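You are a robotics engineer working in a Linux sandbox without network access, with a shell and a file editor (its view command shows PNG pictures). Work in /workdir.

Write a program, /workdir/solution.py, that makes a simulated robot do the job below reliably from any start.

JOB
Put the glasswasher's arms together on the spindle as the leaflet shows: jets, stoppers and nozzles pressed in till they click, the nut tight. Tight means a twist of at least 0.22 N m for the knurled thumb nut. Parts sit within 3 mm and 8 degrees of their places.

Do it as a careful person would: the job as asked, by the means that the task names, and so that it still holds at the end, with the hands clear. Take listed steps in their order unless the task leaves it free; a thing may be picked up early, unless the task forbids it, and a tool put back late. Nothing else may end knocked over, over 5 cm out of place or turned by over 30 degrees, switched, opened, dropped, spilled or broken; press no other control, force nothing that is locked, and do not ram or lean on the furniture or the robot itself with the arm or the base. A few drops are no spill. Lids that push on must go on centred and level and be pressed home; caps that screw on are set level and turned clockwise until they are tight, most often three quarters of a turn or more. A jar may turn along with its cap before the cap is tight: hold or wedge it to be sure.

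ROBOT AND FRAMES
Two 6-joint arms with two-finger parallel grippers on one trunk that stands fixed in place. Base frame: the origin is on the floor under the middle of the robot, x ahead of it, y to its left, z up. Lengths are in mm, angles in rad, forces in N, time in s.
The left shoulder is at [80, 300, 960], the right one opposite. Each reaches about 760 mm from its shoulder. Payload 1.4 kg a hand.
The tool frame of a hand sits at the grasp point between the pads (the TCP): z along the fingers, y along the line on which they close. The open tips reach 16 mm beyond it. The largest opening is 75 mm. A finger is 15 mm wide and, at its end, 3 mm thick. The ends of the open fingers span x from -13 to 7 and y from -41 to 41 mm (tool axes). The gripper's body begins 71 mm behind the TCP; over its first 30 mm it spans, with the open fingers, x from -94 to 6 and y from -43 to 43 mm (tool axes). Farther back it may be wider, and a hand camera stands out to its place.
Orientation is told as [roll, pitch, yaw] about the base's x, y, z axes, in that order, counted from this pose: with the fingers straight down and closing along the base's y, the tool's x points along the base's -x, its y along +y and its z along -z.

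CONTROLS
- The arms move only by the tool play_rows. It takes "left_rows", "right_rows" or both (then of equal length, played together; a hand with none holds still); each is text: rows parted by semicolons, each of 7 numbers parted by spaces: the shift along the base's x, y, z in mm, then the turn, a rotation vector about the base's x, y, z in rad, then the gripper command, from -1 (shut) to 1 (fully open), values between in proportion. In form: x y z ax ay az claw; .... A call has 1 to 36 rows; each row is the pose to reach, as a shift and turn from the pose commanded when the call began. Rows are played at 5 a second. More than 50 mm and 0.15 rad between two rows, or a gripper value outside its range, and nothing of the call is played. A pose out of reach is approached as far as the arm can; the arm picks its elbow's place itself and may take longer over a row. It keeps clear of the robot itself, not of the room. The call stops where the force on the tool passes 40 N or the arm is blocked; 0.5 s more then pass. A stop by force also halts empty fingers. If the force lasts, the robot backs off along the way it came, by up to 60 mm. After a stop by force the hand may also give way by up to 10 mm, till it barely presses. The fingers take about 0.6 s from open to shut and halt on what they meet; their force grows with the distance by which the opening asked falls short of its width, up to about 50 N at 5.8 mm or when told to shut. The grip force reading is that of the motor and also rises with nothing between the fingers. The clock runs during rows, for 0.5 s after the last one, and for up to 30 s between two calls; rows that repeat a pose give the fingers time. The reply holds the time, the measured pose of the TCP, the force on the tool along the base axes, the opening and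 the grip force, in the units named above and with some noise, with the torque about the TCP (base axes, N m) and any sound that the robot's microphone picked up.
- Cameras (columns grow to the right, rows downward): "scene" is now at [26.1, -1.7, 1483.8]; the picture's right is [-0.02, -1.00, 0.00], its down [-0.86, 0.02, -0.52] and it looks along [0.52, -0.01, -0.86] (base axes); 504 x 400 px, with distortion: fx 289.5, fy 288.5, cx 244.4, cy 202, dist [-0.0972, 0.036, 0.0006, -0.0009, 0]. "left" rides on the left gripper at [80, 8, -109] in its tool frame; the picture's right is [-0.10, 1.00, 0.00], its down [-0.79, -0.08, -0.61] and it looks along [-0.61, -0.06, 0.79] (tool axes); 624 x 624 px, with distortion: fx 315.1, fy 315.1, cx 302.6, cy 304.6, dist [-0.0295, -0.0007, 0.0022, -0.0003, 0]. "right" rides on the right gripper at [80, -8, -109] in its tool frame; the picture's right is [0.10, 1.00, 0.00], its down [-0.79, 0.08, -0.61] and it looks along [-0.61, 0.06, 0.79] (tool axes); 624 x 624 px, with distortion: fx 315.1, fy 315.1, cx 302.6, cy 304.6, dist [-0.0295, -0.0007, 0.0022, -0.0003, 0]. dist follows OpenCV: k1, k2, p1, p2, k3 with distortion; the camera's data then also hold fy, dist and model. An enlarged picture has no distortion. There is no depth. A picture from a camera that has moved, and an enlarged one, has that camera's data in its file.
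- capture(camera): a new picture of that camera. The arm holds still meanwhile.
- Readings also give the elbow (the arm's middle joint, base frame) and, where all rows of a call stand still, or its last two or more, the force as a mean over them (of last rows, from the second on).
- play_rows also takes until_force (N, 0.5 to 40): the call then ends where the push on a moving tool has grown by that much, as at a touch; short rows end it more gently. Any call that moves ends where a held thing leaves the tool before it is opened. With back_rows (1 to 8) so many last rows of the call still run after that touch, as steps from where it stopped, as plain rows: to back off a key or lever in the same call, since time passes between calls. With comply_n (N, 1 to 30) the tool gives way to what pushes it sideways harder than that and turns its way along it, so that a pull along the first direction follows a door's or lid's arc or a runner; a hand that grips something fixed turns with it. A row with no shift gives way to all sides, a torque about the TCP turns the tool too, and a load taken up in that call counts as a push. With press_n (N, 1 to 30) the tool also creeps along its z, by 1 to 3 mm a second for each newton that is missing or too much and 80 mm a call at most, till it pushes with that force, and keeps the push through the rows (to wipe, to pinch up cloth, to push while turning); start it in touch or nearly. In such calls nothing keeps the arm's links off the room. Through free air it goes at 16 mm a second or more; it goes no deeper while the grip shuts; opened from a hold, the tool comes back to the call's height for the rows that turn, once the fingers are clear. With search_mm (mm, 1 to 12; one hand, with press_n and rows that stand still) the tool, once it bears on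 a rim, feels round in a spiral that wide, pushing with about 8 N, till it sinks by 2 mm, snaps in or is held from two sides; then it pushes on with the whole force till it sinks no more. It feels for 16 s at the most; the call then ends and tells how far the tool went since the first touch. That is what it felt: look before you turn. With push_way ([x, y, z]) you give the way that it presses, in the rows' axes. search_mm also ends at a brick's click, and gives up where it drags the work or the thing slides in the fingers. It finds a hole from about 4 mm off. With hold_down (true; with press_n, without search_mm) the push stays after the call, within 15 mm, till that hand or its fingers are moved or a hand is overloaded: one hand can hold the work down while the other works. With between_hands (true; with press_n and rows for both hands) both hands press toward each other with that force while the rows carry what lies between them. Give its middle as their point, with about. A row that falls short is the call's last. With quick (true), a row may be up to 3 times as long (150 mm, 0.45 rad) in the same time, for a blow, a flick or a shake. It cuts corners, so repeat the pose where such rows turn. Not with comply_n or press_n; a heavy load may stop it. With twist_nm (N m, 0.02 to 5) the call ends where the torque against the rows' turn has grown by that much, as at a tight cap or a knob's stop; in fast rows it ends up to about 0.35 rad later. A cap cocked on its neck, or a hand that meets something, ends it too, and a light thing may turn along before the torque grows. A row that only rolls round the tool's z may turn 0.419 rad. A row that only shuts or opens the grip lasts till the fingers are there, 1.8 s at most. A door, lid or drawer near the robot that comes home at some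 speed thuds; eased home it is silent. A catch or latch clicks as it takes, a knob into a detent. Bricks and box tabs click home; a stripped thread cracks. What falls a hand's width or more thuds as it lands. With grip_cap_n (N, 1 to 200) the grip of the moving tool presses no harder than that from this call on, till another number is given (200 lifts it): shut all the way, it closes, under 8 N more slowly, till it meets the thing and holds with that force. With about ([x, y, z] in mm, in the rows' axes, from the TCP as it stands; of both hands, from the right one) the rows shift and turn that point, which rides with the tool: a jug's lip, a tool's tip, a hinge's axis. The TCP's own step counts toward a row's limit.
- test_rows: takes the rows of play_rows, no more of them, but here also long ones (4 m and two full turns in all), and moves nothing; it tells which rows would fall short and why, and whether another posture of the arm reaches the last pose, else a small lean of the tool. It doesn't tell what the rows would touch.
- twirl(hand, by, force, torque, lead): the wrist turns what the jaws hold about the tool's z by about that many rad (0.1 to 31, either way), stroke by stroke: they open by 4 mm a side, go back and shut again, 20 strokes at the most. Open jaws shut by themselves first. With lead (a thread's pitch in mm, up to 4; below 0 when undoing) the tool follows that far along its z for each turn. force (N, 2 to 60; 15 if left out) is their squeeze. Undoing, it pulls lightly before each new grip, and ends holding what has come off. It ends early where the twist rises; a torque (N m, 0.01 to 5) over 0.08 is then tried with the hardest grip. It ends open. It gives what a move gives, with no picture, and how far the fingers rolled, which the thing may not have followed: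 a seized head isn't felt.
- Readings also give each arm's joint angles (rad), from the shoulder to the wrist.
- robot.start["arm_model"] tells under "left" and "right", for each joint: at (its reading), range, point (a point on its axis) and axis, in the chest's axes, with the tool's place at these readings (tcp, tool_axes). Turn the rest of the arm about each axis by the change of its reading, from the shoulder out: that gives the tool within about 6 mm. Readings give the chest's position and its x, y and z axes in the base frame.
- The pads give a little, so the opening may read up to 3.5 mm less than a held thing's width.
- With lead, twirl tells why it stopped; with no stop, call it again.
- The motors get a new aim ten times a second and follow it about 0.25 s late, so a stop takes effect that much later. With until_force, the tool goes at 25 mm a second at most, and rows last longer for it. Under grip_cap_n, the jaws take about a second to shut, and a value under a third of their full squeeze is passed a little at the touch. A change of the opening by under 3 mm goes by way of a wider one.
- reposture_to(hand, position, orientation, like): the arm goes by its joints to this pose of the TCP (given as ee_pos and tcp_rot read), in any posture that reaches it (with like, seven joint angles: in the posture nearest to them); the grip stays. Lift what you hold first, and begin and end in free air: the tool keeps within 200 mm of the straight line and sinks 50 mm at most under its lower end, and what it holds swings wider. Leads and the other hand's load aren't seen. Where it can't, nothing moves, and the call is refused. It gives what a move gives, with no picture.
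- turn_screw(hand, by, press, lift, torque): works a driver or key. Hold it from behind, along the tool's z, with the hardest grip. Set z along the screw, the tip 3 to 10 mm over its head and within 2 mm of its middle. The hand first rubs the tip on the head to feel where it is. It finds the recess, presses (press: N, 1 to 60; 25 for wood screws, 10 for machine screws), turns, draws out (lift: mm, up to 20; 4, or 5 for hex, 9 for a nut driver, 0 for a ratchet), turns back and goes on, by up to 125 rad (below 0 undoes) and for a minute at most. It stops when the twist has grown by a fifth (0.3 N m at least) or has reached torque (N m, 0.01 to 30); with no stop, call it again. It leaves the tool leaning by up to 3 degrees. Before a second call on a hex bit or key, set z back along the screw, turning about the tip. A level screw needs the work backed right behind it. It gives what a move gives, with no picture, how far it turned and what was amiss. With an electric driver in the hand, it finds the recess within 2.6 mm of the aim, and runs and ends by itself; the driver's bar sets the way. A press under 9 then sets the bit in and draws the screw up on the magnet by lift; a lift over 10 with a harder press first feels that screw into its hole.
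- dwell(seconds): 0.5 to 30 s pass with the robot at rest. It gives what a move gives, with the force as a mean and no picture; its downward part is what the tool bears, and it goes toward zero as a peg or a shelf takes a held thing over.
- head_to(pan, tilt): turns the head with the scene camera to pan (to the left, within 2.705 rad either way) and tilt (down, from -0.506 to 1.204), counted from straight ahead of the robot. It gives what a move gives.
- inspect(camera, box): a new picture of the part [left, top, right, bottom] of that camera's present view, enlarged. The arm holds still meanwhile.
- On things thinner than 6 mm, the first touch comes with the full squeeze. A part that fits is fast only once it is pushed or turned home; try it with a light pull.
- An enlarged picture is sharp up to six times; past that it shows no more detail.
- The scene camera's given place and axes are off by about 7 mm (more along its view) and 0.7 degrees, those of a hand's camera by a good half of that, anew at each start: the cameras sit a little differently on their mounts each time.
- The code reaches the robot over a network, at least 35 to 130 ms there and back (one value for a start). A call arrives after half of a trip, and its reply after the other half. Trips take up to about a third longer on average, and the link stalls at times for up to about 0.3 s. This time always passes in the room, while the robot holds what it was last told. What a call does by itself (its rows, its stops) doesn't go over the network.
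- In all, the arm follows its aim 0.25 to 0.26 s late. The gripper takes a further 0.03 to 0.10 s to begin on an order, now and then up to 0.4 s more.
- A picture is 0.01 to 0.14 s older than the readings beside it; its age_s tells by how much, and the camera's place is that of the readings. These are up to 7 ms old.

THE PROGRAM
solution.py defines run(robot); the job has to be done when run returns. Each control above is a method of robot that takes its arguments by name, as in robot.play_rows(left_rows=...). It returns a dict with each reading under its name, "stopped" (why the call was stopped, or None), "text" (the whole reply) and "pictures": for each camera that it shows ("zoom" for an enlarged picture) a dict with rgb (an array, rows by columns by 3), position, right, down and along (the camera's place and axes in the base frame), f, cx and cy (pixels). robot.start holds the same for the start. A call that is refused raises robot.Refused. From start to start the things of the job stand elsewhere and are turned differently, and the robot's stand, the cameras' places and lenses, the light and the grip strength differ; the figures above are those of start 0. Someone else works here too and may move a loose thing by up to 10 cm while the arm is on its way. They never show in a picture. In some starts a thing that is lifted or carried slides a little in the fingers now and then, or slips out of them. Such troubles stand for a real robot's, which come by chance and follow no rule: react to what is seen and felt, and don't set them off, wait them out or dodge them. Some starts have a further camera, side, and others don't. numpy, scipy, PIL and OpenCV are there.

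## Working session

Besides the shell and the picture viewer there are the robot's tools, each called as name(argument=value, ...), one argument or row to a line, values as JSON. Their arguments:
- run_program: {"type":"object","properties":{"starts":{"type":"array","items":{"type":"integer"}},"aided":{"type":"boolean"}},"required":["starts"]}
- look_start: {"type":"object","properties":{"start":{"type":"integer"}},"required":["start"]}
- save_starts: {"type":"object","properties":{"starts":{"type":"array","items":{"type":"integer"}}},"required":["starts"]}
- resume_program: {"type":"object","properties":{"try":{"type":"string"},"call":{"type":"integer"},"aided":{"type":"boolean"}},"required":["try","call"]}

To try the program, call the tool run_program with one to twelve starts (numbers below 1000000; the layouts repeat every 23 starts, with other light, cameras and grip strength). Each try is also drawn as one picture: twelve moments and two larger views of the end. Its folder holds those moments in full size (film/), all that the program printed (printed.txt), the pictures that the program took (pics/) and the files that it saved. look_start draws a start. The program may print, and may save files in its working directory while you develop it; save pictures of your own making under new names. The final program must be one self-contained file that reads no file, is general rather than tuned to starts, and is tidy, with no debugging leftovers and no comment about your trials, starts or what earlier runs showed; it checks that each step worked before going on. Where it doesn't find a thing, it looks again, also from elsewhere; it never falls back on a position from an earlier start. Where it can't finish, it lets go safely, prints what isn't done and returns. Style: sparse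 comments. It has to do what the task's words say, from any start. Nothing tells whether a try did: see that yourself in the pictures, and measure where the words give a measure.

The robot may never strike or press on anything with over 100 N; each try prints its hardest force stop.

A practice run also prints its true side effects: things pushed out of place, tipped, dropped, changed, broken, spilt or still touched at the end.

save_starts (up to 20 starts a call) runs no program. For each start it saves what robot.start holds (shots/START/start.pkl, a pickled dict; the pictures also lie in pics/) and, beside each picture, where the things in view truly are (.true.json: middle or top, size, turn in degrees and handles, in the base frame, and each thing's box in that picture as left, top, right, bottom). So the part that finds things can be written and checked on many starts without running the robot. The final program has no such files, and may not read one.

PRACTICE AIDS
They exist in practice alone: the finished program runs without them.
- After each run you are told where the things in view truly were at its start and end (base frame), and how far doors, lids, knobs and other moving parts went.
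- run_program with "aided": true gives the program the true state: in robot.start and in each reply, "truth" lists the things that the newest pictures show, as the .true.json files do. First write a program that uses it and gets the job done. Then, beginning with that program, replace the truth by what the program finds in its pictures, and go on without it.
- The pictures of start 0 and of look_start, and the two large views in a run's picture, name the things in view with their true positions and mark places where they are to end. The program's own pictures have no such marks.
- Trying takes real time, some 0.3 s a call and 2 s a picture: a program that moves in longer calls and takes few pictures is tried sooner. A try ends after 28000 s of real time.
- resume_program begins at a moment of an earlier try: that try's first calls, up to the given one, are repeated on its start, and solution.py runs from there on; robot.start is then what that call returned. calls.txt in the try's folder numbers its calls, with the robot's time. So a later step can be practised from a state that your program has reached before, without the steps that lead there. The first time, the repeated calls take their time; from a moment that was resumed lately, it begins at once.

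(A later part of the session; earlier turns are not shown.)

```bash
cd /workdir; cat src/i_finding.py
```

```text
class Overhead:
    """What several pictures agree on, seen from above."""

    CELL = 2.5

    def __init__(self, pictures, low=(230, -800), high=(880, 720)):
        self.pictures = pictures
        self.xs, self.ys = (np.arange(a, b, self.CELL) for a, b in zip(low, high))
        self.grid = np.stack(np.broadcast_arrays(self.xs[:, None], self.ys, TABLE), -1)

    def layer(self, heights, colour, hiding):
        """How much the places at these heights show of a colour."""
        points = self.grid.copy()
        points[..., 2] = heights
        total, weights = np.zeros(points.shape[:2]), np.full(points.shape[:2], 1e-4)
        for picture in self.pictures:
            pixels = picture.project(points)
            rays = picture.eye - points
            seen = picture.shows(pixels) & (picture.local(points)[..., 2] > 40)
            seen &= sample(covered(picture, hiding, 3), pixels) == 0
            weight = rays[seen][:, 2] / norm(rays[seen]) ** 2
            weights[seen] += weight
            total[seen] += weight * likeness(sample(picture.rgb, pixels)[seen], colour, picture.white)
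        return (total / weights).astype(np.float32)

    def stencil(self, kind, yaw):
        """Positive on a thing's footprint and negative in a band round it."""
        half = int((kind.radius + 20) / self.CELL)
        inside = np.zeros((2 * half + 1,) * 2, np.uint8)
        solids = [box((0, 45), kind.half[1] * vec(-1, 1), (0, 1), None)] if kind is LEAFLET else kind.solids[:2]
        for solid in solids:
            corners = apply(level((0, 0, 0), yaw), solid.points)[:, 1::-1] / self.CELL + half
            cv2.fillConvexPoly(inside, cv2.convexHull((corners * 8).round().astype(np.int32)), 1, shift=3)
        distance = cv2.distanceTransform(1 - inside, cv2.DIST_L2, 3) * self.CELL
        band = (distance > 4) & (distance < 15)
        if kind is LEAFLET:
            band[half + 12:] = False
        return (inside / inside.sum() - band / band.sum()).astype(np.float32)

    def places(self, kind, layer, count):
        """The likeliest places of a kind of thing, best first, as level poses."""
        span = {STAND: 90, RACK: 90, LEAFLET: 24}.get(kind, 0 if kind.round else 90)
        yaws = np.arange(-span, span + 1, 3) * DEG
        best, best_yaw = np.full(layer.shape, -1., np.float32), np.zeros(layer.shape)
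        for yaw in yaws:
            score = cv2.filter2D(layer, -1, self.stencil(kind, yaw), borderType=cv2.BORDER_CONSTANT)
            best_yaw[score > best] = yaw
            best = np.maximum(best, score)
        if kind.round:
            best[remoteness(self.grid) > 745] = -1
        peaks = np.argwhere((best == ndimage.maximum_filter(best, 7 if kind.round else 15)) & (best > .12))
        peaks = sorted(map(tuple, peaks), key=lambda cell: -best[cell])[:count]
        return [(level(self.grid[cell], best_yaw[cell]), best[cell]) for cell in peaks]


def slack(kind, pose, shift, height=.7):
    """How far a thing may lie from this pose of rest: shift, then turn."""
    if not kind.round:
        return vec(shift, shift, height, height / 200, height / 200, .05)
    if abs(pose[2, 2]) < .7:
        return vec(shift, shift, height, .06, .06, .3)
    tilt = .1 if pose[2, 3] > TABLE + 9 and pose[2, 2] > 0 else .01
    return vec(shift, shift, height + 10 * tilt, tilt, tilt, .001)


def rests(kind, place, scene):
    """The poses in which a round part may rest near a place, the usual ones first."""
    under = scene.ground(place[None])[0]
    grounds = sorted(set(scene.ground(place + circle(9, 0))) | {under}, key=lambda ground: abs(ground - under))
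    feet = [np.r_[place[:2], ground] for ground in grounds]
    poses = [level(foot - kind.stem * UP) for foot in feet if kind.stem and foot[2] > TABLE + 10]
    poses += [level(foot) for foot in feet]
    if kind.stem or kind is NUT:
        poses.append(flipped(kind, level(feet[0])))
    if kind is not BUSH:
        poses += [resting(kind, feet[0], yaw, np.pi / 2) for yaw in np.arange(0, 180 if kind is SLEEVE else 360, 36) * DEG]
    return poses


def tumbles(kind, place, scene):
    """The poses in which an arm may lie along a level pose: any side up, on the table or propped on other things."""
    foot, yaw = np.r_[apply(place, kind.centre)[:2], TABLE], yaw_of(place)
    poses = [resting(kind, foot, yaw, roll=roll * DEG) for roll in (0, 180, 90, -90)]

    def propped(pitch):
        pose = resting(kind, foot, yaw, pitch)
        points = apply(pose, np.linspace((-kind.half[0], 0, 8), (kind.half[0], 0, 8), 60))
        lift = next((lift for lift in range(0, 110, 4) if scene.clearance(points + lift * UP, table=False) > 6), 110)
        return pose[2, 3] + lift, pitch, lift

    _, pitch, lift = min(map(propped, np.arange(-30, 31, 3) * DEG))
    if pitch or lift:
        poses += [resting(kind, foot + lift * UP, yaw, pitch, roll * DEG) for roll in (0, 180, 90, -90)]
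    return poses


def filling(views, kind, pose):
    """Share of the thing's silhouettes that has its colour."""
    points = apply(pose, kind.centre + .7 * (kind.skin[kind.skin[:, 2] > kind.waist[0]] - kind.centre))
    if kind is NUT:
        points = apply(pose, circle(12, kind.height))
    shares = []
    for picture, hiding in views:
        pixels = picture.project(points)
        keep = picture.shows(pixels) & in_sight(picture, points, hiding)
        if keep.any():
            shares.append(likeness(sample(picture.rgb, pixels[keep][None]), kind.colour, picture.white).mean())
    return np.mean(shares) if shares else 0.


def face_checked(picture, pose):
    """The nut's pose, turned over if need be: one face is plain, the other bears the collar."""
    ray = unit(apply(pose, NUT.centre) - picture.eye)
    facing, body = ray @ pose[:3, 2], NUT.solids[0]
    face = (body.low if facing > 0 else body.high)[2]
    spokes = apply(pose, np.stack([circle(radius, face) for radius in np.arange(9, 15, .5)], 1))
    steps = np.abs(np.diff(np.log(sample(picture.rgb, picture.project(spokes)).mean(-1) + 20)))
    if abs(facing) < .3 or (np.median(steps.max(1)) > .18) == (facing > 0):
        return pose
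    over = pose @ frame(turn([np.pi, 0, 0]), 2 * body.centre)
    note("  nut is the other way up")  #dev
    return moved(over, ray * (apply(pose, NUT.centre) - apply(over, NUT.centre))[2] / min(ray[2], -.3))


def identify_long(kind, place, scene, pictures, height):
    views = scene.views(pictures, apply(place, kind.centre), kind.radius * .7, 8)
    best = fit_pose(views, kind.solids, place, slack(kind, place, 8, height), (9, 6, 4, 2, 1.5))[:2]
    if kind in PARTS and best[1] < .56 and height < 3:
        spread = vec(8, 8, 8, 0, 0, 0) * np.eye(6)
        spread[3:, 3:] = level((0, 0, 0), yaw_of(place))[:3, :3] * vec(.25, .06, .06)
        for start in tumbles(kind, place, scene):
            pose, share, _ = fit_pose(views, kind.solids, start, spread @ spread.T, (12, 8, 5, 3, 2, 1.5), kind.centre)
            note("  tumble", Thing(kind, start), "->", Thing(kind, pose), share)  #dev
            if pose[2, 3] < TABLE + 4 and tilt_of(pose) < 20 * DEG:
                start = level(np.r_[pose[:2, 3], TABLE], yaw_of(pose))
                pose, share, _ = fit_pose(views, kind.solids, start, slack(kind, start, 8, height), (4, 2, 1.5))
            share -= .2 * norm(gap(pose, start)[3:])
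            if share > best[1] + .02:
                best = pose, share
    return best


def identify(kind, place, scene, pictures, height=.7):
    """The pose of rest near a place that best fits the pictures, and how well it does."""
    if not kind.round:
        return identify_long(kind, place, scene, pictures, height)
    middle = apply(place, kind.centre)
    views = scene.views(pictures, np.r_[middle[:2], scene.ground(middle[None])[0] + kind.height / 2], kind.radius + 3)
    best, best_share = place, 0.
    if kind.colour in COLOURLESS and all(norm(picture.eye - middle) > 490 for picture, _ in views):
        return best, best_share
    for start in rests(kind, middle, scene):
        if best_share > .8 and abs(start[2, 2]) < .7 <= abs(best[2, 2]):
            break
        spread = slack(kind, start, 4, height)
        pose, share, _ = fit_pose(views, kind.solids, start, spread, (5, 3, 1.5), kind.centre)
        share -= .01 * ((apply(pose, kind.centre) - apply(start, kind.centre))[2] / spread[2]) ** 2
        share -= .04 * (start[2, 2] < .7)
        if share > best_share and filling(views, kind, pose) > .4:
            best, best_share = pose, share
        elif best_share == 0 and abs(start[2, 2]) < .7 and filling(views, kind, pose) < .2:
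            break
    return best, best_share


def find_things(scene, overhead, height=.7, strict=False):
    """Adds to the scene what it lacks, as far as the pictures show it. Strictly, a colourless part must fit well."""
    def add(kind, layer, aloft=False):
        missing = kind.count - len(scene.of(kind))
        least = .42 if kind.colour in COLOURLESS else .25
        if strict or aloft:
            least = {NUT: .62, BUSH: .6, STOPPER: .52}.get(kind, max(least, .5 * aloft))
        found = []
        for place, score in overhead.places(kind, layer, missing + 2 + 2 * kind.round):
            if aloft:
                place[2, 3] = scene.ground(place[None, :3, 3] + SPINDLE_TOP * UP)[0]
            if kind is LEAFLET:
                place = place @ LEAFLET_LEAN
            elif any(thing.distance(place[None, :3, 3] + {RACK: 24, STAND: 14}.get(thing.kind, 10) * UP)[0] < 2
                     for thing in scene.things if kind.round or thing.kind is not STAND):
                continue
            pose, share = identify(kind, place, scene, overhead.pictures, height)
            found.append((share + score / 2, share, Thing(kind, pose)))
            if sum(share > max(least, .5) for _, share, _ in found) >= missing:
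                break
        for _, share, thing in sorted(found, key=lambda entry: -entry[0]):
            apart = all(norm(thing.middle - other.middle) > 12 for other in scene.things)
            if share > least and apart and len(scene.of(kind)) < kind.count:
                thing.share = share  #dev
                scene.things.append(thing)

    def hiding(supports):
        return [(thing.kind.solids if supports or thing.kind not in (STAND, RACK) else thing.kind.solids[2:], thing.pose)
                for thing in scene.things]

    for kind in scene.lacking():
        if not kind.round:
            for top in {STAND: [5], RACK: [20], LEAFLET: [5]}.get(kind, [16, 40, 70] if height < 3 else [16]):
                if not scene.of(kind):
                    add(kind, overhead.layer(TABLE + top, kind.colour, hiding(top < 30)))
            continue
        low, high = scene.ground(overhead.grid), scene.ground(overhead.grid + SPINDLE_TOP * UP)
        add(kind, overhead.layer(low + (17 if kind is NUT else 11), kind.colour, hiding(kind in (NUT, BUSH))))
        if kind in scene.lacking() and kind.colour not in ("grey", "white") and (high > low).any():
            parts = [(thing.kind.solids, thing.pose) for thing in scene.things if thing.kind.round]
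            add(kind, overhead.layer(high + 11, kind.colour, parts) * (high > low), aloft=True)


def levelling(scene):
    """The change of frame that sets the things' feet on a level table."""
    feet = np.array([thing.pose[:3, 3] for thing in scene.things
                     if thing.upright and thing.kind not in (LEAFLET, PLATFORM)])
    ground = np.array([TABLE if not thing.kind.round else scene.ground(thing.pose[None, :3, 3])[0]
                       for thing in scene.things if thing.upright and thing.kind not in (LEAFLET, PLATFORM)])
    centre = feet.mean(0)
    basis, off = np.c_[np.ones(len(feet)), (feet - centre)[:, :2]], feet[:, 2] - ground
    plane = vec(np.median(off), 0, 0)
    for tolerance in (4, 2, 1, 1):
        weights = 4 * (ground < TABLE + 10) / (1 + ((basis @ plane - off) / tolerance) ** 2) ** 2
        plane = np.linalg.solve(basis.T * weights @ basis + np.diag([1e-3, 4e4, 4e4]), basis.T @ (weights * off))
    rotation = tip_onto(unit(vec(-plane[1], -plane[2], 1)), UP)
    return frame(rotation, centre - rotation @ centre - plane[0] * UP)
```

```bash
cd /workdir; cat src/k_plans.py
```

```text
PAD = np.array([(6, 16), (-7, 16), (-18, 1), (-28, -10.5), (6, -10.5)])
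HEADINGS = np.arange(-180, 180, 15) * DEG


def pad_point(lean, depth):
    """The point of the tool that lies amid the pads, at a depth above their lowest corner."""
    ahead, up = vec(-np.cos(lean), np.sin(lean)), vec(-np.sin(lean), -np.cos(lean))
    heights = PAD @ up - (PAD @ up).min() - depth
    cuts = [a + (b - a) * p / (p - q)
            for a, b, p, q in zip(PAD, np.roll(PAD, -1, 0), heights, np.roll(heights, -1)) if p * q < 0]
    middle, corner = np.mean(cuts, 0), PAD[heights.argmin()]
    off = (middle - corner) @ ahead
    if abs(lean) > 20 * DEG:
        middle = middle - ahead * (off - np.clip(off, -4, 4))
    return vec(middle[0], 0, middle[1])


def sites(kind, pose):
    """Where a thing can be gripped: point, depth of the fingertips below it, width, headings, cost."""
    low, high = kind.waist
    if not kind.round and not abs(pose[2, 2]) > .7:
        hub = kind.solids[1]
        yield apply(pose, hub.centre) + (hub.high[1] - 9) * UP, 6, hub.high[2], yaw_of(pose) + vec(0, np.pi), 0.
    elif not kind.round:
        along = yaw_of(pose) + vec(0, np.pi)
        width, hub = 2 * kind.solids[0].high[1], kind.solids[1].high[1]
        height, depth = (11, 7.5) if pose[2, 2] > 0 else (kind.solids[0].low[2] + 6.5, 4)
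        for x in (hub + 13, 66, 100)[:3 if kind is WASH else 2]:
            for side in (-1, 1):
                yield apply(pose, [side * x, 0, height]), depth, width, along, kind.weight * x / 65
        for askew in np.unique(np.outer((-1, 1), (0, 7, 12, 17, 24, 33, 42))) * DEG:
            yield apply(pose, [0, 0, height + 1]), depth + 1, 2 * hub, along + askew, .8 + askew ** 2
            if kind is WASH and .2 < abs(askew) < .5 and pose[2, 2] > 0:
                yield apply(pose, [0, 0, 16]), 5.5, 2 * hub, along + askew, 1.2 + askew ** 2
    elif abs(pose[2, 2]) < .7:
        along, depth = np.arctan2(pose[1, 2], pose[0, 2]) + vec(0, np.pi), min(kind.radius - 1.8, 6)
        for shift in (0, 2, 3.5, 5.5, 7.5) if kind.stem else (0, 2, 3.5):
            yield apply(pose, [0, 0, (low + high) / 2 + shift]), depth, 2 * kind.radius, along, shift / 5
        yield apply(pose, kind.centre), depth, kind.height, along + np.pi / 2, 1.
    else:
        ends = sorted(apply(pose, [(0, 0, low), (0, 0, high)]), key=lambda point: point[2])
        depth = min(high - low - 5, 8)
        yield ends[1] + (3.3 + (high - low) // 20 * 4) * unit(ends[0] - ends[1]), depth, 2 * kind.radius, HEADINGS, 0.


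def towing_sites(kind, pose):
    for ring in kind.solids[2:]:
        yield apply(pose, ring.centre + 1.2 * UP), 2.8, 2 * ring.high[1], HEADINGS, abs(ring.centre[0]) / 100


def squeezed(hold, site):
    """How a thing that lies thus between the pads sits once they have shut on a point of it."""
    hold = hold.copy()
    point, axis = apply(hold, site), hold[:3, 2]
    hold[:3, :3] = tip_onto(axis, unit(axis * ([0, 1, 0] if abs(axis[1]) > .7 else [1, 0, 1]))) @ hold[:3, :3]
    return moved(hold, point * [1, 0, 1] - apply(hold, site))


class Grasp:
    def __init__(self, hand, thing, pose, tool, pinch, width, cost):
        self.hand, self.thing, self.pose = hand, thing, pose
        self.tool, self.pinch, self.width, self.cost = tool, pinch, width, cost
        self.site = apply(inverse(pose) @ tool, pinch)
        self.hold = squeezed(inverse(tool) @ pose, self.site)
        self.opening = self.lift = self.cramped = None

    def updated(self, within):
        """The tool's pose for the thing as it is now known to lie."""
        site, change = apply(self.tool, self.pinch), self.thing.pose @ inverse(self.pose)
        shift, swivel = apply(change, site) - site, turn_of(change[:3, :3])
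        if norm(shift) > within or norm(swivel) > 15 * DEG:
            raise Trouble("it lies otherwise")
        return level(site + shift, swivel[2]) @ level(-site) @ self.tool


class Goal:
    """Where a thing is to go. It comes down from rise above there and may be let go up to drop above there."""

    play = 3.5  # how far each finger opens to let go
    retreat = 0.  # how far the fingers then draw back before they rise
    spare = 0.  # how much reach the arm needs beyond it
    leans = (-np.pi, np.pi)

    def __init__(self, kind, poses, rise=30., drop=0.):
        self.kind, self.poses, self.rise, self.drop = kind, poses, rise, drop

    def tools(self, hold):
        """The tool's poses that would put the held thing there, each with a cost of its own."""
        tools = [pose @ inverse(hold) for pose in self.poses]
        if self.kind.round:
            centre, tool = self.poses[0][:3, 3], tools[0]
            headings = HEADINGS - np.arctan2(-tool[0, 1], tool[1, 1]) if abs(tool[2, 1]) < .5 else []
            tools = [level(centre, heading) @ level(-centre) @ tool for heading in headings]
        return [(0., tool) for tool in tools]


class Insertion(Goal):
    """A seat, which the fingers must come at fairly steeply unless it is very far."""

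    spare = 10.

    @property
    def leans(self):
        return vec(-15, 56 if remoteness(self.poses[0][:3, 3]) < 680 else 66) * DEG


class Stopover(Goal):
    """A free place on the table. A round part may be set down there a little aslant."""

    play = 7.

    def tools(self, hold):
        if not self.kind.round:
            return super().tools(hold)
        rest, tools = self.poses[0], []
        upright = rest[2, 2] > .7
        for lean in np.arange(-40, 53, 3) * DEG:
            axis = tool_axes(0, lean) @ hold[:3, 2]
            slant = (np.arccos(np.clip(axis[2], -1, 1)) - tilt_of(rest)) / DEG / (8 if upright else 25)
            if abs(slant) < 1:
                for heading in HEADINGS if upright else [np.angle(complex(*rest[:2, 2]) / complex(*axis[:2]))]:
                    tool = frame(tool_axes(heading, lean))
                    shift = apply(rest, self.kind.centre) - apply(tool @ hold, self.kind.centre)
                    shift[2] = TABLE - (self.kind.skin @ (tool @ hold)[2, :3]).min() - (tool @ hold)[2, 3]
                    tools.append((3 * slant ** 2, moved(tool, shift)))
        return tools


class Rollover(Goal):
    """A free place where an arm is set down on edge, so that it tips on by a quarter turn."""

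    play, retreat = 2.5, 30.


def posture_cost(hand, tool):
    """How awkward a pose is for the arm; None if it is plainly out of reach."""
    q = hand.chain.angles(frame(tool[:3, :3], tool[:3, 3] - hand.chain.errors[:3]))
    if q is None or (room := hand.chain.room(q)) < -.15:
        return None
    lean = np.arccos(np.clip(-tool[2, 2], -1, 1))
    return (lean / .6) ** 2 * .5 + .3 * q[5] ** 2 + 5 * (max(lean - .8, 0) + max(.3 - room, 0) + max(.9 - q[2], 0))


def hidden(hand, scene, tool, point):
    """Whether something stands between a hand's camera and a point."""
    eye = hand.camera_at(tool).eye
    return scene.clearance(np.linspace(eye, point + 22 * unit(eye - point), 30), within=5.) < 2


class Planner:
    """Chooses the hand, the grip and the way of putting down. A bold one also tries crooked grips and tight spots."""

    LEANS = vec(0, 12, 22, 30, 38, 45, 49, 52, -12, -22) * DEG
    BACKWARD, FLAT = vec(-33, -28) * DEG, vec(57, 62) * DEG

    def __init__(self, hands, scene, shunned=(), bold=False):
        self.hands, self.scene, self.shunned, self.bold = hands, scene, shunned, bold
        self.known_grasps, self.known_costs, self.known_puts = {}, {}, {}

    def grasps(self, thing, where=sites):
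        """The grasps of a thing that seem within reach, the easiest first."""
        if (thing, where) not in self.known_grasps:
            self.known_grasps[thing, where] = sorted(self.all_grasps(thing, where), key=lambda grasp: grasp.cost)
        return self.known_grasps[thing, where]

    def all_grasps(self, thing, where):
        kind = thing.kind
        leans = self.LEANS if thing.upright else np.r_[self.LEANS, self.BACKWARD]
        rolls, offsets, swivels = [0], [0], [0]
        if self.bold and kind.round and abs(thing.pose[2, 2]) > .7:
            rolls, offsets = (-24, -12, 0, 12, 24), (-3, 0, 3)
        elif self.bold and kind.round:
            rolls, swivels = (-16, 0, 16), (-28, -14, 0, 14, 28)
        for pose in [thing.pose] + [flipped(kind, thing.pose)] * (kind is SLEEVE and not thing.upright):
            for (point, depth, width, headings, cost), lean, offset in product(where(kind, pose), leans, offsets):
                pinch = pad_point(lean, depth) + offset * vec(-np.cos(lean), 0, np.sin(lean))
                for hand, heading, swivel, roll in product(self.hands, headings, swivels, rolls):
                    axes = tool_axes(heading + swivel * DEG, lean, roll * DEG)
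                    tool = frame(axes, point - axes @ pinch)
                    if (awkward := posture_cost(hand, tool)) is not None:
                        failed = sum(norm(off[:3]) < 12 and norm(off[3:]) < .4
                                     for off in (gap(tool, other) for other in self.shunned))
                        extra = awkward + 2 * failed + (abs(roll) + abs(swivel)) / 40 + abs(offset) / 6
                        if failed < 3:
                            yield Grasp(hand, thing, pose, tool, pinch, width, cost + extra)

    def tightness(self, grasp):
        """The cost of a grasp's tight spots, or None if it cannot be had."""
        if grasp not in self.known_costs:
            self.known_costs[grasp] = self.check_grasp(grasp)
        return self.known_costs[grasp]

    def check_grasp(self, grasp):
        """Also fills in how far the fingers open, from where they come and whether that way is cramped."""
        hand, tool, kind = grasp.hand, grasp.tool, grasp.thing.kind
        others = self.scene.without(grasp.thing)
        least = -.7 if self.bold else .7
        if hand.clearance(others, tool, grasp.width + 6) < least or (q := hand.chain.reach(tool)) is None:
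            return None
        for play in (7, 4.5, 3):
            grasp.opening = grasp.width + 2 * play
            room = hand.clearance(others, tool, grasp.opening, q)
            if room > (1.4 if play > 3 else least):
                break
        else:
            return None
        if hand.clearance(Scene([grasp.thing]), tool, grasp.opening, table=False) < .3:
            return None
        if not kind.round:
            points, ways, _ = gripper_skin()
            shut = apply(inverse(grasp.hold), points + grasp.width * ways)
            beside = [solid for solid in kind.solids[:2] if 2 * solid.high[1] != grasp.width]
            if any(solid.distance(shut).min() < 1.5 for solid in beside):
                return None
        for way in (UP, unit(UP - tool[:3, 2]), -tool[:3, 2], unit(UP * .3 - tool[:3, 2] * [1, 1, 0])):
            grasp.lift = 4 * UP + 36 * way
            poses = [moved(tool, grasp.lift * share) for share in (1, .3, .6)]
            if hand.chain.reach(poses[0]) is None:
                continue
            rooms = [hand.clearance(others, pose, grasp.opening) for pose in poses]
            dragged = min(others.clearance(apply(pose @ grasp.hold, kind.skin)) for pose in poses)
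            if min(rooms) > min(room, 2) - .3 and dragged > -1:
                blind = hidden(hand, others, poses[0], apply(tool, [0, 0, 10]))
                grasp.cramped = min(rooms) < 4
                close = max(1.8 - room, 0) * (1 + 2 * self.bold) + max(8 - rooms[0], 0) / 4
                return (7 - play) / 4 + close + 1.5 * blind + .3 * (way is not UP)
        return None

    def check_put(self, hand, thing, hold, width, tool, goal):
        """The cost of putting down with this pose of the tool, and the height of letting go; or None."""
        key = (hand.side, goal, *(tool[:3] * [50, 50, 50, 2]).round().ravel())
        if key not in self.known_puts:
            self.known_puts[key] = None
            others = self.scene.without(thing)
            lowest, tightest, elbow = None, 15., np.pi
            for height in np.linspace(goal.rise, 0, int(goal.rise / 9) + 1):
                pose = moved(tool, height * UP)
                q = hand.chain.reach(pose)
                room = -1 if q is None else hand.clearance(others, pose, width + 2 * goal.play, q)
                if height == 0 and room > -.5:
                    room = min(room, hand.clearance(others, moved(pose, self.bold * UP), width - 2))
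                if room < (.4 if height == 0 else 1.5) - .8 * self.bold:
                    break
                lowest, tightest, elbow = height, min(tightest, room + 5 * (height == 0)), min(elbow, q[2])
            if lowest is not None and lowest <= goal.drop and hand.has_spare(tool, goal.spare / (1 + 2 * self.bold)):
                above = moved(tool, max(goal.rise - 15, 0) * UP)
                blind = hidden(hand, others, above, (above @ hold)[:3, 3])
                falling = lowest / 25 + 2 * (lowest > 0 and not thing.kind.round)
                self.known_puts[key] = falling + max(6 - tightest, 0) / 3 + 2 * blind + 5 * max(.9 - elbow, 0), lowest
        return self.known_puts[key]

    def put(self, hand, thing, hold, width, goal, bound=np.inf):
        """The best (cost, pose of the tool at the goal, height of letting go), or None."""
        low, high = goal.leans + self.bold * vec(-7, 7) * DEG
        options = [(cost + awkward, tool) for cost, tool in goal.tools(hold)
                   if low <= lean_of(tool) <= high and (awkward := posture_cost(hand, tool)) is not None]
        best = None
        for cost, tool in sorted(options, key=lambda option: option[0]):
            if cost >= bound:
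                break
            checked = self.check_put(hand, thing, hold, width, tool, goal)
            if checked and cost + checked[0] < bound:
                bound = cost + checked[0]
                best = bound, tool, checked[1]
        return best

    def move(self, things, goal, bound=np.inf):
        """The best (cost, grasp) that takes one of the things to the goal, or anywhere if there is none; or None."""
        best, puts = None, {}
        for grasp in sorted((grasp for thing in things for grasp in self.grasps(thing)), key=lambda grasp: grasp.cost):
            if grasp.cost >= bound:
                break
            if self.known_costs.get(grasp, 0) is None:
                continue
            shape = grasp.hold[:3] * [50, 50, 50, 2]
            key = (grasp.hand.side, *shape[:, 2 * grasp.thing.kind.round:].round().ravel())
            if key not in puts:
                held = grasp.hand, grasp.thing, grasp.hold, grasp.width
                puts[key] = self.put(*held, goal, bound - grasp.cost) if goal else [0.]
            if puts[key] is None or grasp.cost + puts[key][0] >= bound or self.tightness(grasp) is None:
                continue
            if (cost := grasp.cost + self.tightness(grasp) + puts[key][0]) < bound:
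                bound, best = cost, (cost, grasp)
        return best

    def onward(self, thing, pose, goal):
        """What move would tell if the thing lay at another pose."""
        there = Thing(thing.kind, pose)
        return Planner(self.hands, self.scene.without(thing).plus(there)).move([there], goal)

    def stopovers(self, thing, spots, way="upright"):
        """Places to set a thing down, spread over the roomiest of these spots."""
        kind, others = thing.kind, self.scene.without(thing)
        rooms = np.min([other.distance(spots + height * UP, 110.) for other in others.things for height in (6, 45)], 0)
        merits = rooms - np.maximum(remoteness(spots) - 400, 0) / 4 - np.abs(spots[:, 1]) / 12
        merits[(rooms < min(kind.radius + 18, 40)) | (spots[:, 0] < (0 if kind.round else 350))] = -np.inf
        while merits.max() > -np.inf:
            spot = spots[merits.argmax()]
            merits[norm(spots - spot) < 55] = -np.inf
            if not kind.round:
                rolls = {"upright": [0], "lying": [110, -110] if thing.pose[2, 2] < -.7 else [28, -28]}[way]
                for yaw in vec(0, 25, -25, 50, -50, 75, -75, 90) * DEG:
                    if others.clearance(apply(level(spot, yaw), kind.skin), table=False) > 10:
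                        poses = [resting(kind, spot, yaw + end, roll=roll * DEG) for end in (0, np.pi) for roll in rolls]
                        yield (Stopover if way == "upright" else Rollover)(kind, poses)
            elif way == "upright":
                yield Stopover(kind, [level(spot)])
            else:
                for yaw in vec(0, 180, 40, -40, 140, -140, 90, -90) * DEG:
                    yield Stopover(kind, [resting(kind, spot, yaw, np.pi / 2)])

    def relay(self, thing, goal, spots, future):
        """The best (cost, grasp, stopover) that brings a thing nearer to its goal; or None.

        The stopover stays clear of what the future scene holds. A part may be laid down there for the sake
        of a steeper grasp, or so that it can be stood up next time. An overturned arm is rolled on.
        """
        if self.move([thing], None) is None:
            return None
        kind, later = thing.kind, Planner(self.hands, future)
        if kind.round:
            ways = [("upright", True, 14), ("lying", True, 32)]
            ways += [("upright", False, 14), ("lying", False, 32)] * (not thing.upright)
        else:
            ways = [("upright", True, 40)] if thing.pose[2, 2] > .7 else [("lying", False, 60)]
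        for way, direct, count in ways:
            found = []
            for stopover in islice((later if kind.round else self).stopovers(thing, spots, way), count):
                if first := self.move([thing], stopover):
                    rest = stopover.poses[0]
                    spot = np.r_[apply(rest, kind.centre)[:2], TABLE]
                    if direct:
                        second = (self if goal else later).onward(thing, rest, goal)
                    elif kind.round and way == "lying":
                        second = self.onward(thing, rest, Stopover(kind, [level(spot)]))
                    else:
                        second = [0.]
                    if second:
                        found.append((first[0] + second[0], first[1], stopover))
                if len(found) == 4:
                    break
            if found:
                return min(found, key=lambda option: option[0])
        return None

    def tow(self, thing, goal):
        """A grasp on a socket, and the change of place that draws a far arm to where it can be lifted; or None."""
        others = self.scene.without(thing)
        grasps = (grasp for grasp in self.grasps(thing, towing_sites) if self.tightness(grasp) is not None)
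        for grasp in islice(grasps, 6):
            site = apply(grasp.tool, grasp.pinch)
            ways = sorted(product((40, 70, 110), (0, .7, -.7), (0, .3, -.3, .6, -.6)), key=lambda w: w[0] + 150 * abs(w[2]))
            for length, aside, yaw in ways:
                shift = length * turn(aside * UP) @ grasp.hand.inward(site)
                changes = [level(site + share * shift, share * yaw) @ level(-site) for share in np.linspace(1, .1, 10)]
                if all(grasp.hand.chain.reach(change @ grasp.tool) is not None
                       and others.clearance(apply(change @ thing.pose, thing.kind.skin), table=False) > 8
                       and grasp.hand.clearance(others, change @ grasp.tool, grasp.opening) > 4 for change in changes):
                    if self.onward(thing, changes[0] @ thing.pose, goal):
                        return grasp, changes[::-1]
        return None

    def touches(self, thing, rolls=(0,)):
        """Each hand, pose and fingertip point with which the shut fingers seem to reach a part's top, the easiest first."""
        top, options = thing.top, []
        for hand, heading, lean, roll in product(self.hands, HEADINGS, np.r_[self.LEANS, self.FLAT], rolls):
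            axes, tip = tool_axes(heading, lean, roll * DEG), pad_point(lean, .3) - [0, 2.8 * np.sign(roll), 0]
            tool = frame(axes, top - axes @ tip)
            if (awkward := posture_cost(hand, tool)) is not None:
                change = gap(tool, hand.pose)
                options.append((awkward + abs(roll) / 30 + (norm(change[:3]) > 100) + norm(change[3:]) / 2, hand, tool, tip))
        return [option[1:] for option in sorted(options, key=lambda option: option[0])]

    def press(self, thing):
        """The hand, pose and fingertip point with which to press on a plug."""
        others = self.scene.without(thing)
        for hand, tool, tip in self.touches(thing):
            if (hand.has_spare(tool, Insertion.spare) and hand.fits(others, [tool, moved(tool, 20 * UP)], 0, 2)
                    and not hidden(hand, others, tool, thing.middle)):
                return hand, tool, tip
        raise Trouble("no room to press on it")

    def escapes(self, thing):
        """The ways and lengths by which a part may be pushed; first those that end where it can be gripped."""
        kind, others, skin, options = thing.kind, self.scene.without(thing), apply(thing.pose, thing.kind.skin), []
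        for way in circle(1, 0, count=24):
            for length in (25, 40, 60):
                if min(others.clearance(skin + (length - back) * way + UP) for back in (0, 8, 16)) < -1:
                    break
                place = thing.middle + length * way
                place[2] = others.ground(place[None])[0]
                toppled = resting(kind, place, np.arctan2(way[1], way[0]), np.pi / 2)
                pose = toppled if kind.stem and thing.upright else moved(thing.pose, length * way)
                free = self.onward(thing, pose, None)
                options.append((remoteness(place) / 2 + (length if free else 200), way, length))
                if free:
                    break
        return [option[1:] for option in sorted(options, key=lambda option: option[0])]

    def sweep(self, thing, hand, tool, way, length):
        """The merit, first and last pose of the lowest sweep from behind a part, given a touch of its top; or None."""
        others, fingers = self.scene.without(thing), gripper_skin()[0]
        fingers, depths = fingers[fingers[:, 2] > -25], np.linspace(2 * (thing.top - thing.middle)[2] - 5, 2, 5)
        for depth in depths:
            starts = (moved(tool, -back * way - depth * UP) for back in range(8, 36, 2))
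            start = next((pose for pose in starts if thing.distance(apply(pose, fingers), 3.).min() > 2), None)
            if start is None or not hand.fits(others, [moved(start, rise * UP) for rise in (0, 12, 25)], 0, .5):
                continue
            for deeper in depths[depths >= depth]:
                end = moved(tool, (length - 3) * way - deeper * UP)
                poses = [moved(start, share * gap(end, start)[:3]) for share in (1, .5, .25, .75, 0)]
                if hand.fits(others, poses + [moved(end, 20 * UP)], 0, .5):
                    room = min(hand.clearance(others, pose, 0) for pose in poses)
                    return 2 * min(room, 4) + min(depth, 8) + deeper / 2 + 4 * abs(way @ tool[:3, 1]), start, end
        return None

    def rake(self, thing):
        """The first and last pose, hand and fingertip point of a sweep that takes a part out of a nook; or None."""
        others, rolls = self.scene.without(thing), (0, 25, -25, 40, -40, 50, -50, 60, -60)
        touches = list(islice(((hand, tool, tip) for hand, tool, tip in self.touches(thing, rolls)
                               if hand.fits(others, [moved(tool, -2 * UP)], 0, .5)), 40))
        for way, length in self.escapes(thing)[:16]:
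            options = [(*plan, hand, tip) for hand, tool, tip in touches
                       if (plan := self.sweep(thing, hand, tool, way, length))]
            if options:
                return max(options, key=lambda option: option[0])[1:]
        return None

    def blockers(self, things, goal):
        """Loose parts that stand in the way of moving one of the things, the nearest first."""
        loose = [other for other in self.scene.loose() if other not in things]
        bare = Planner(self.hands, self.scene.without(*loose))
        plan = bare.move(things, goal) or bare.move(things, None)
        if plan is None:
            return []
        grasp = plan[1]
        tools = [grasp.tool, moved(grasp.tool, grasp.lift / 2)]
        if goal and (put := bare.put(grasp.hand, grasp.thing, grasp.hold, grasp.width, goal)):
            tools.append(moved(put[1], put[2] * UP))
        rooms = [min(grasp.hand.clearance(Scene([other]), tool, grasp.opening, table=False) for tool in tools)
                 for other in loose]
        return [loose[k] for k in np.argsort(rooms) if rooms[k] < 3]
```

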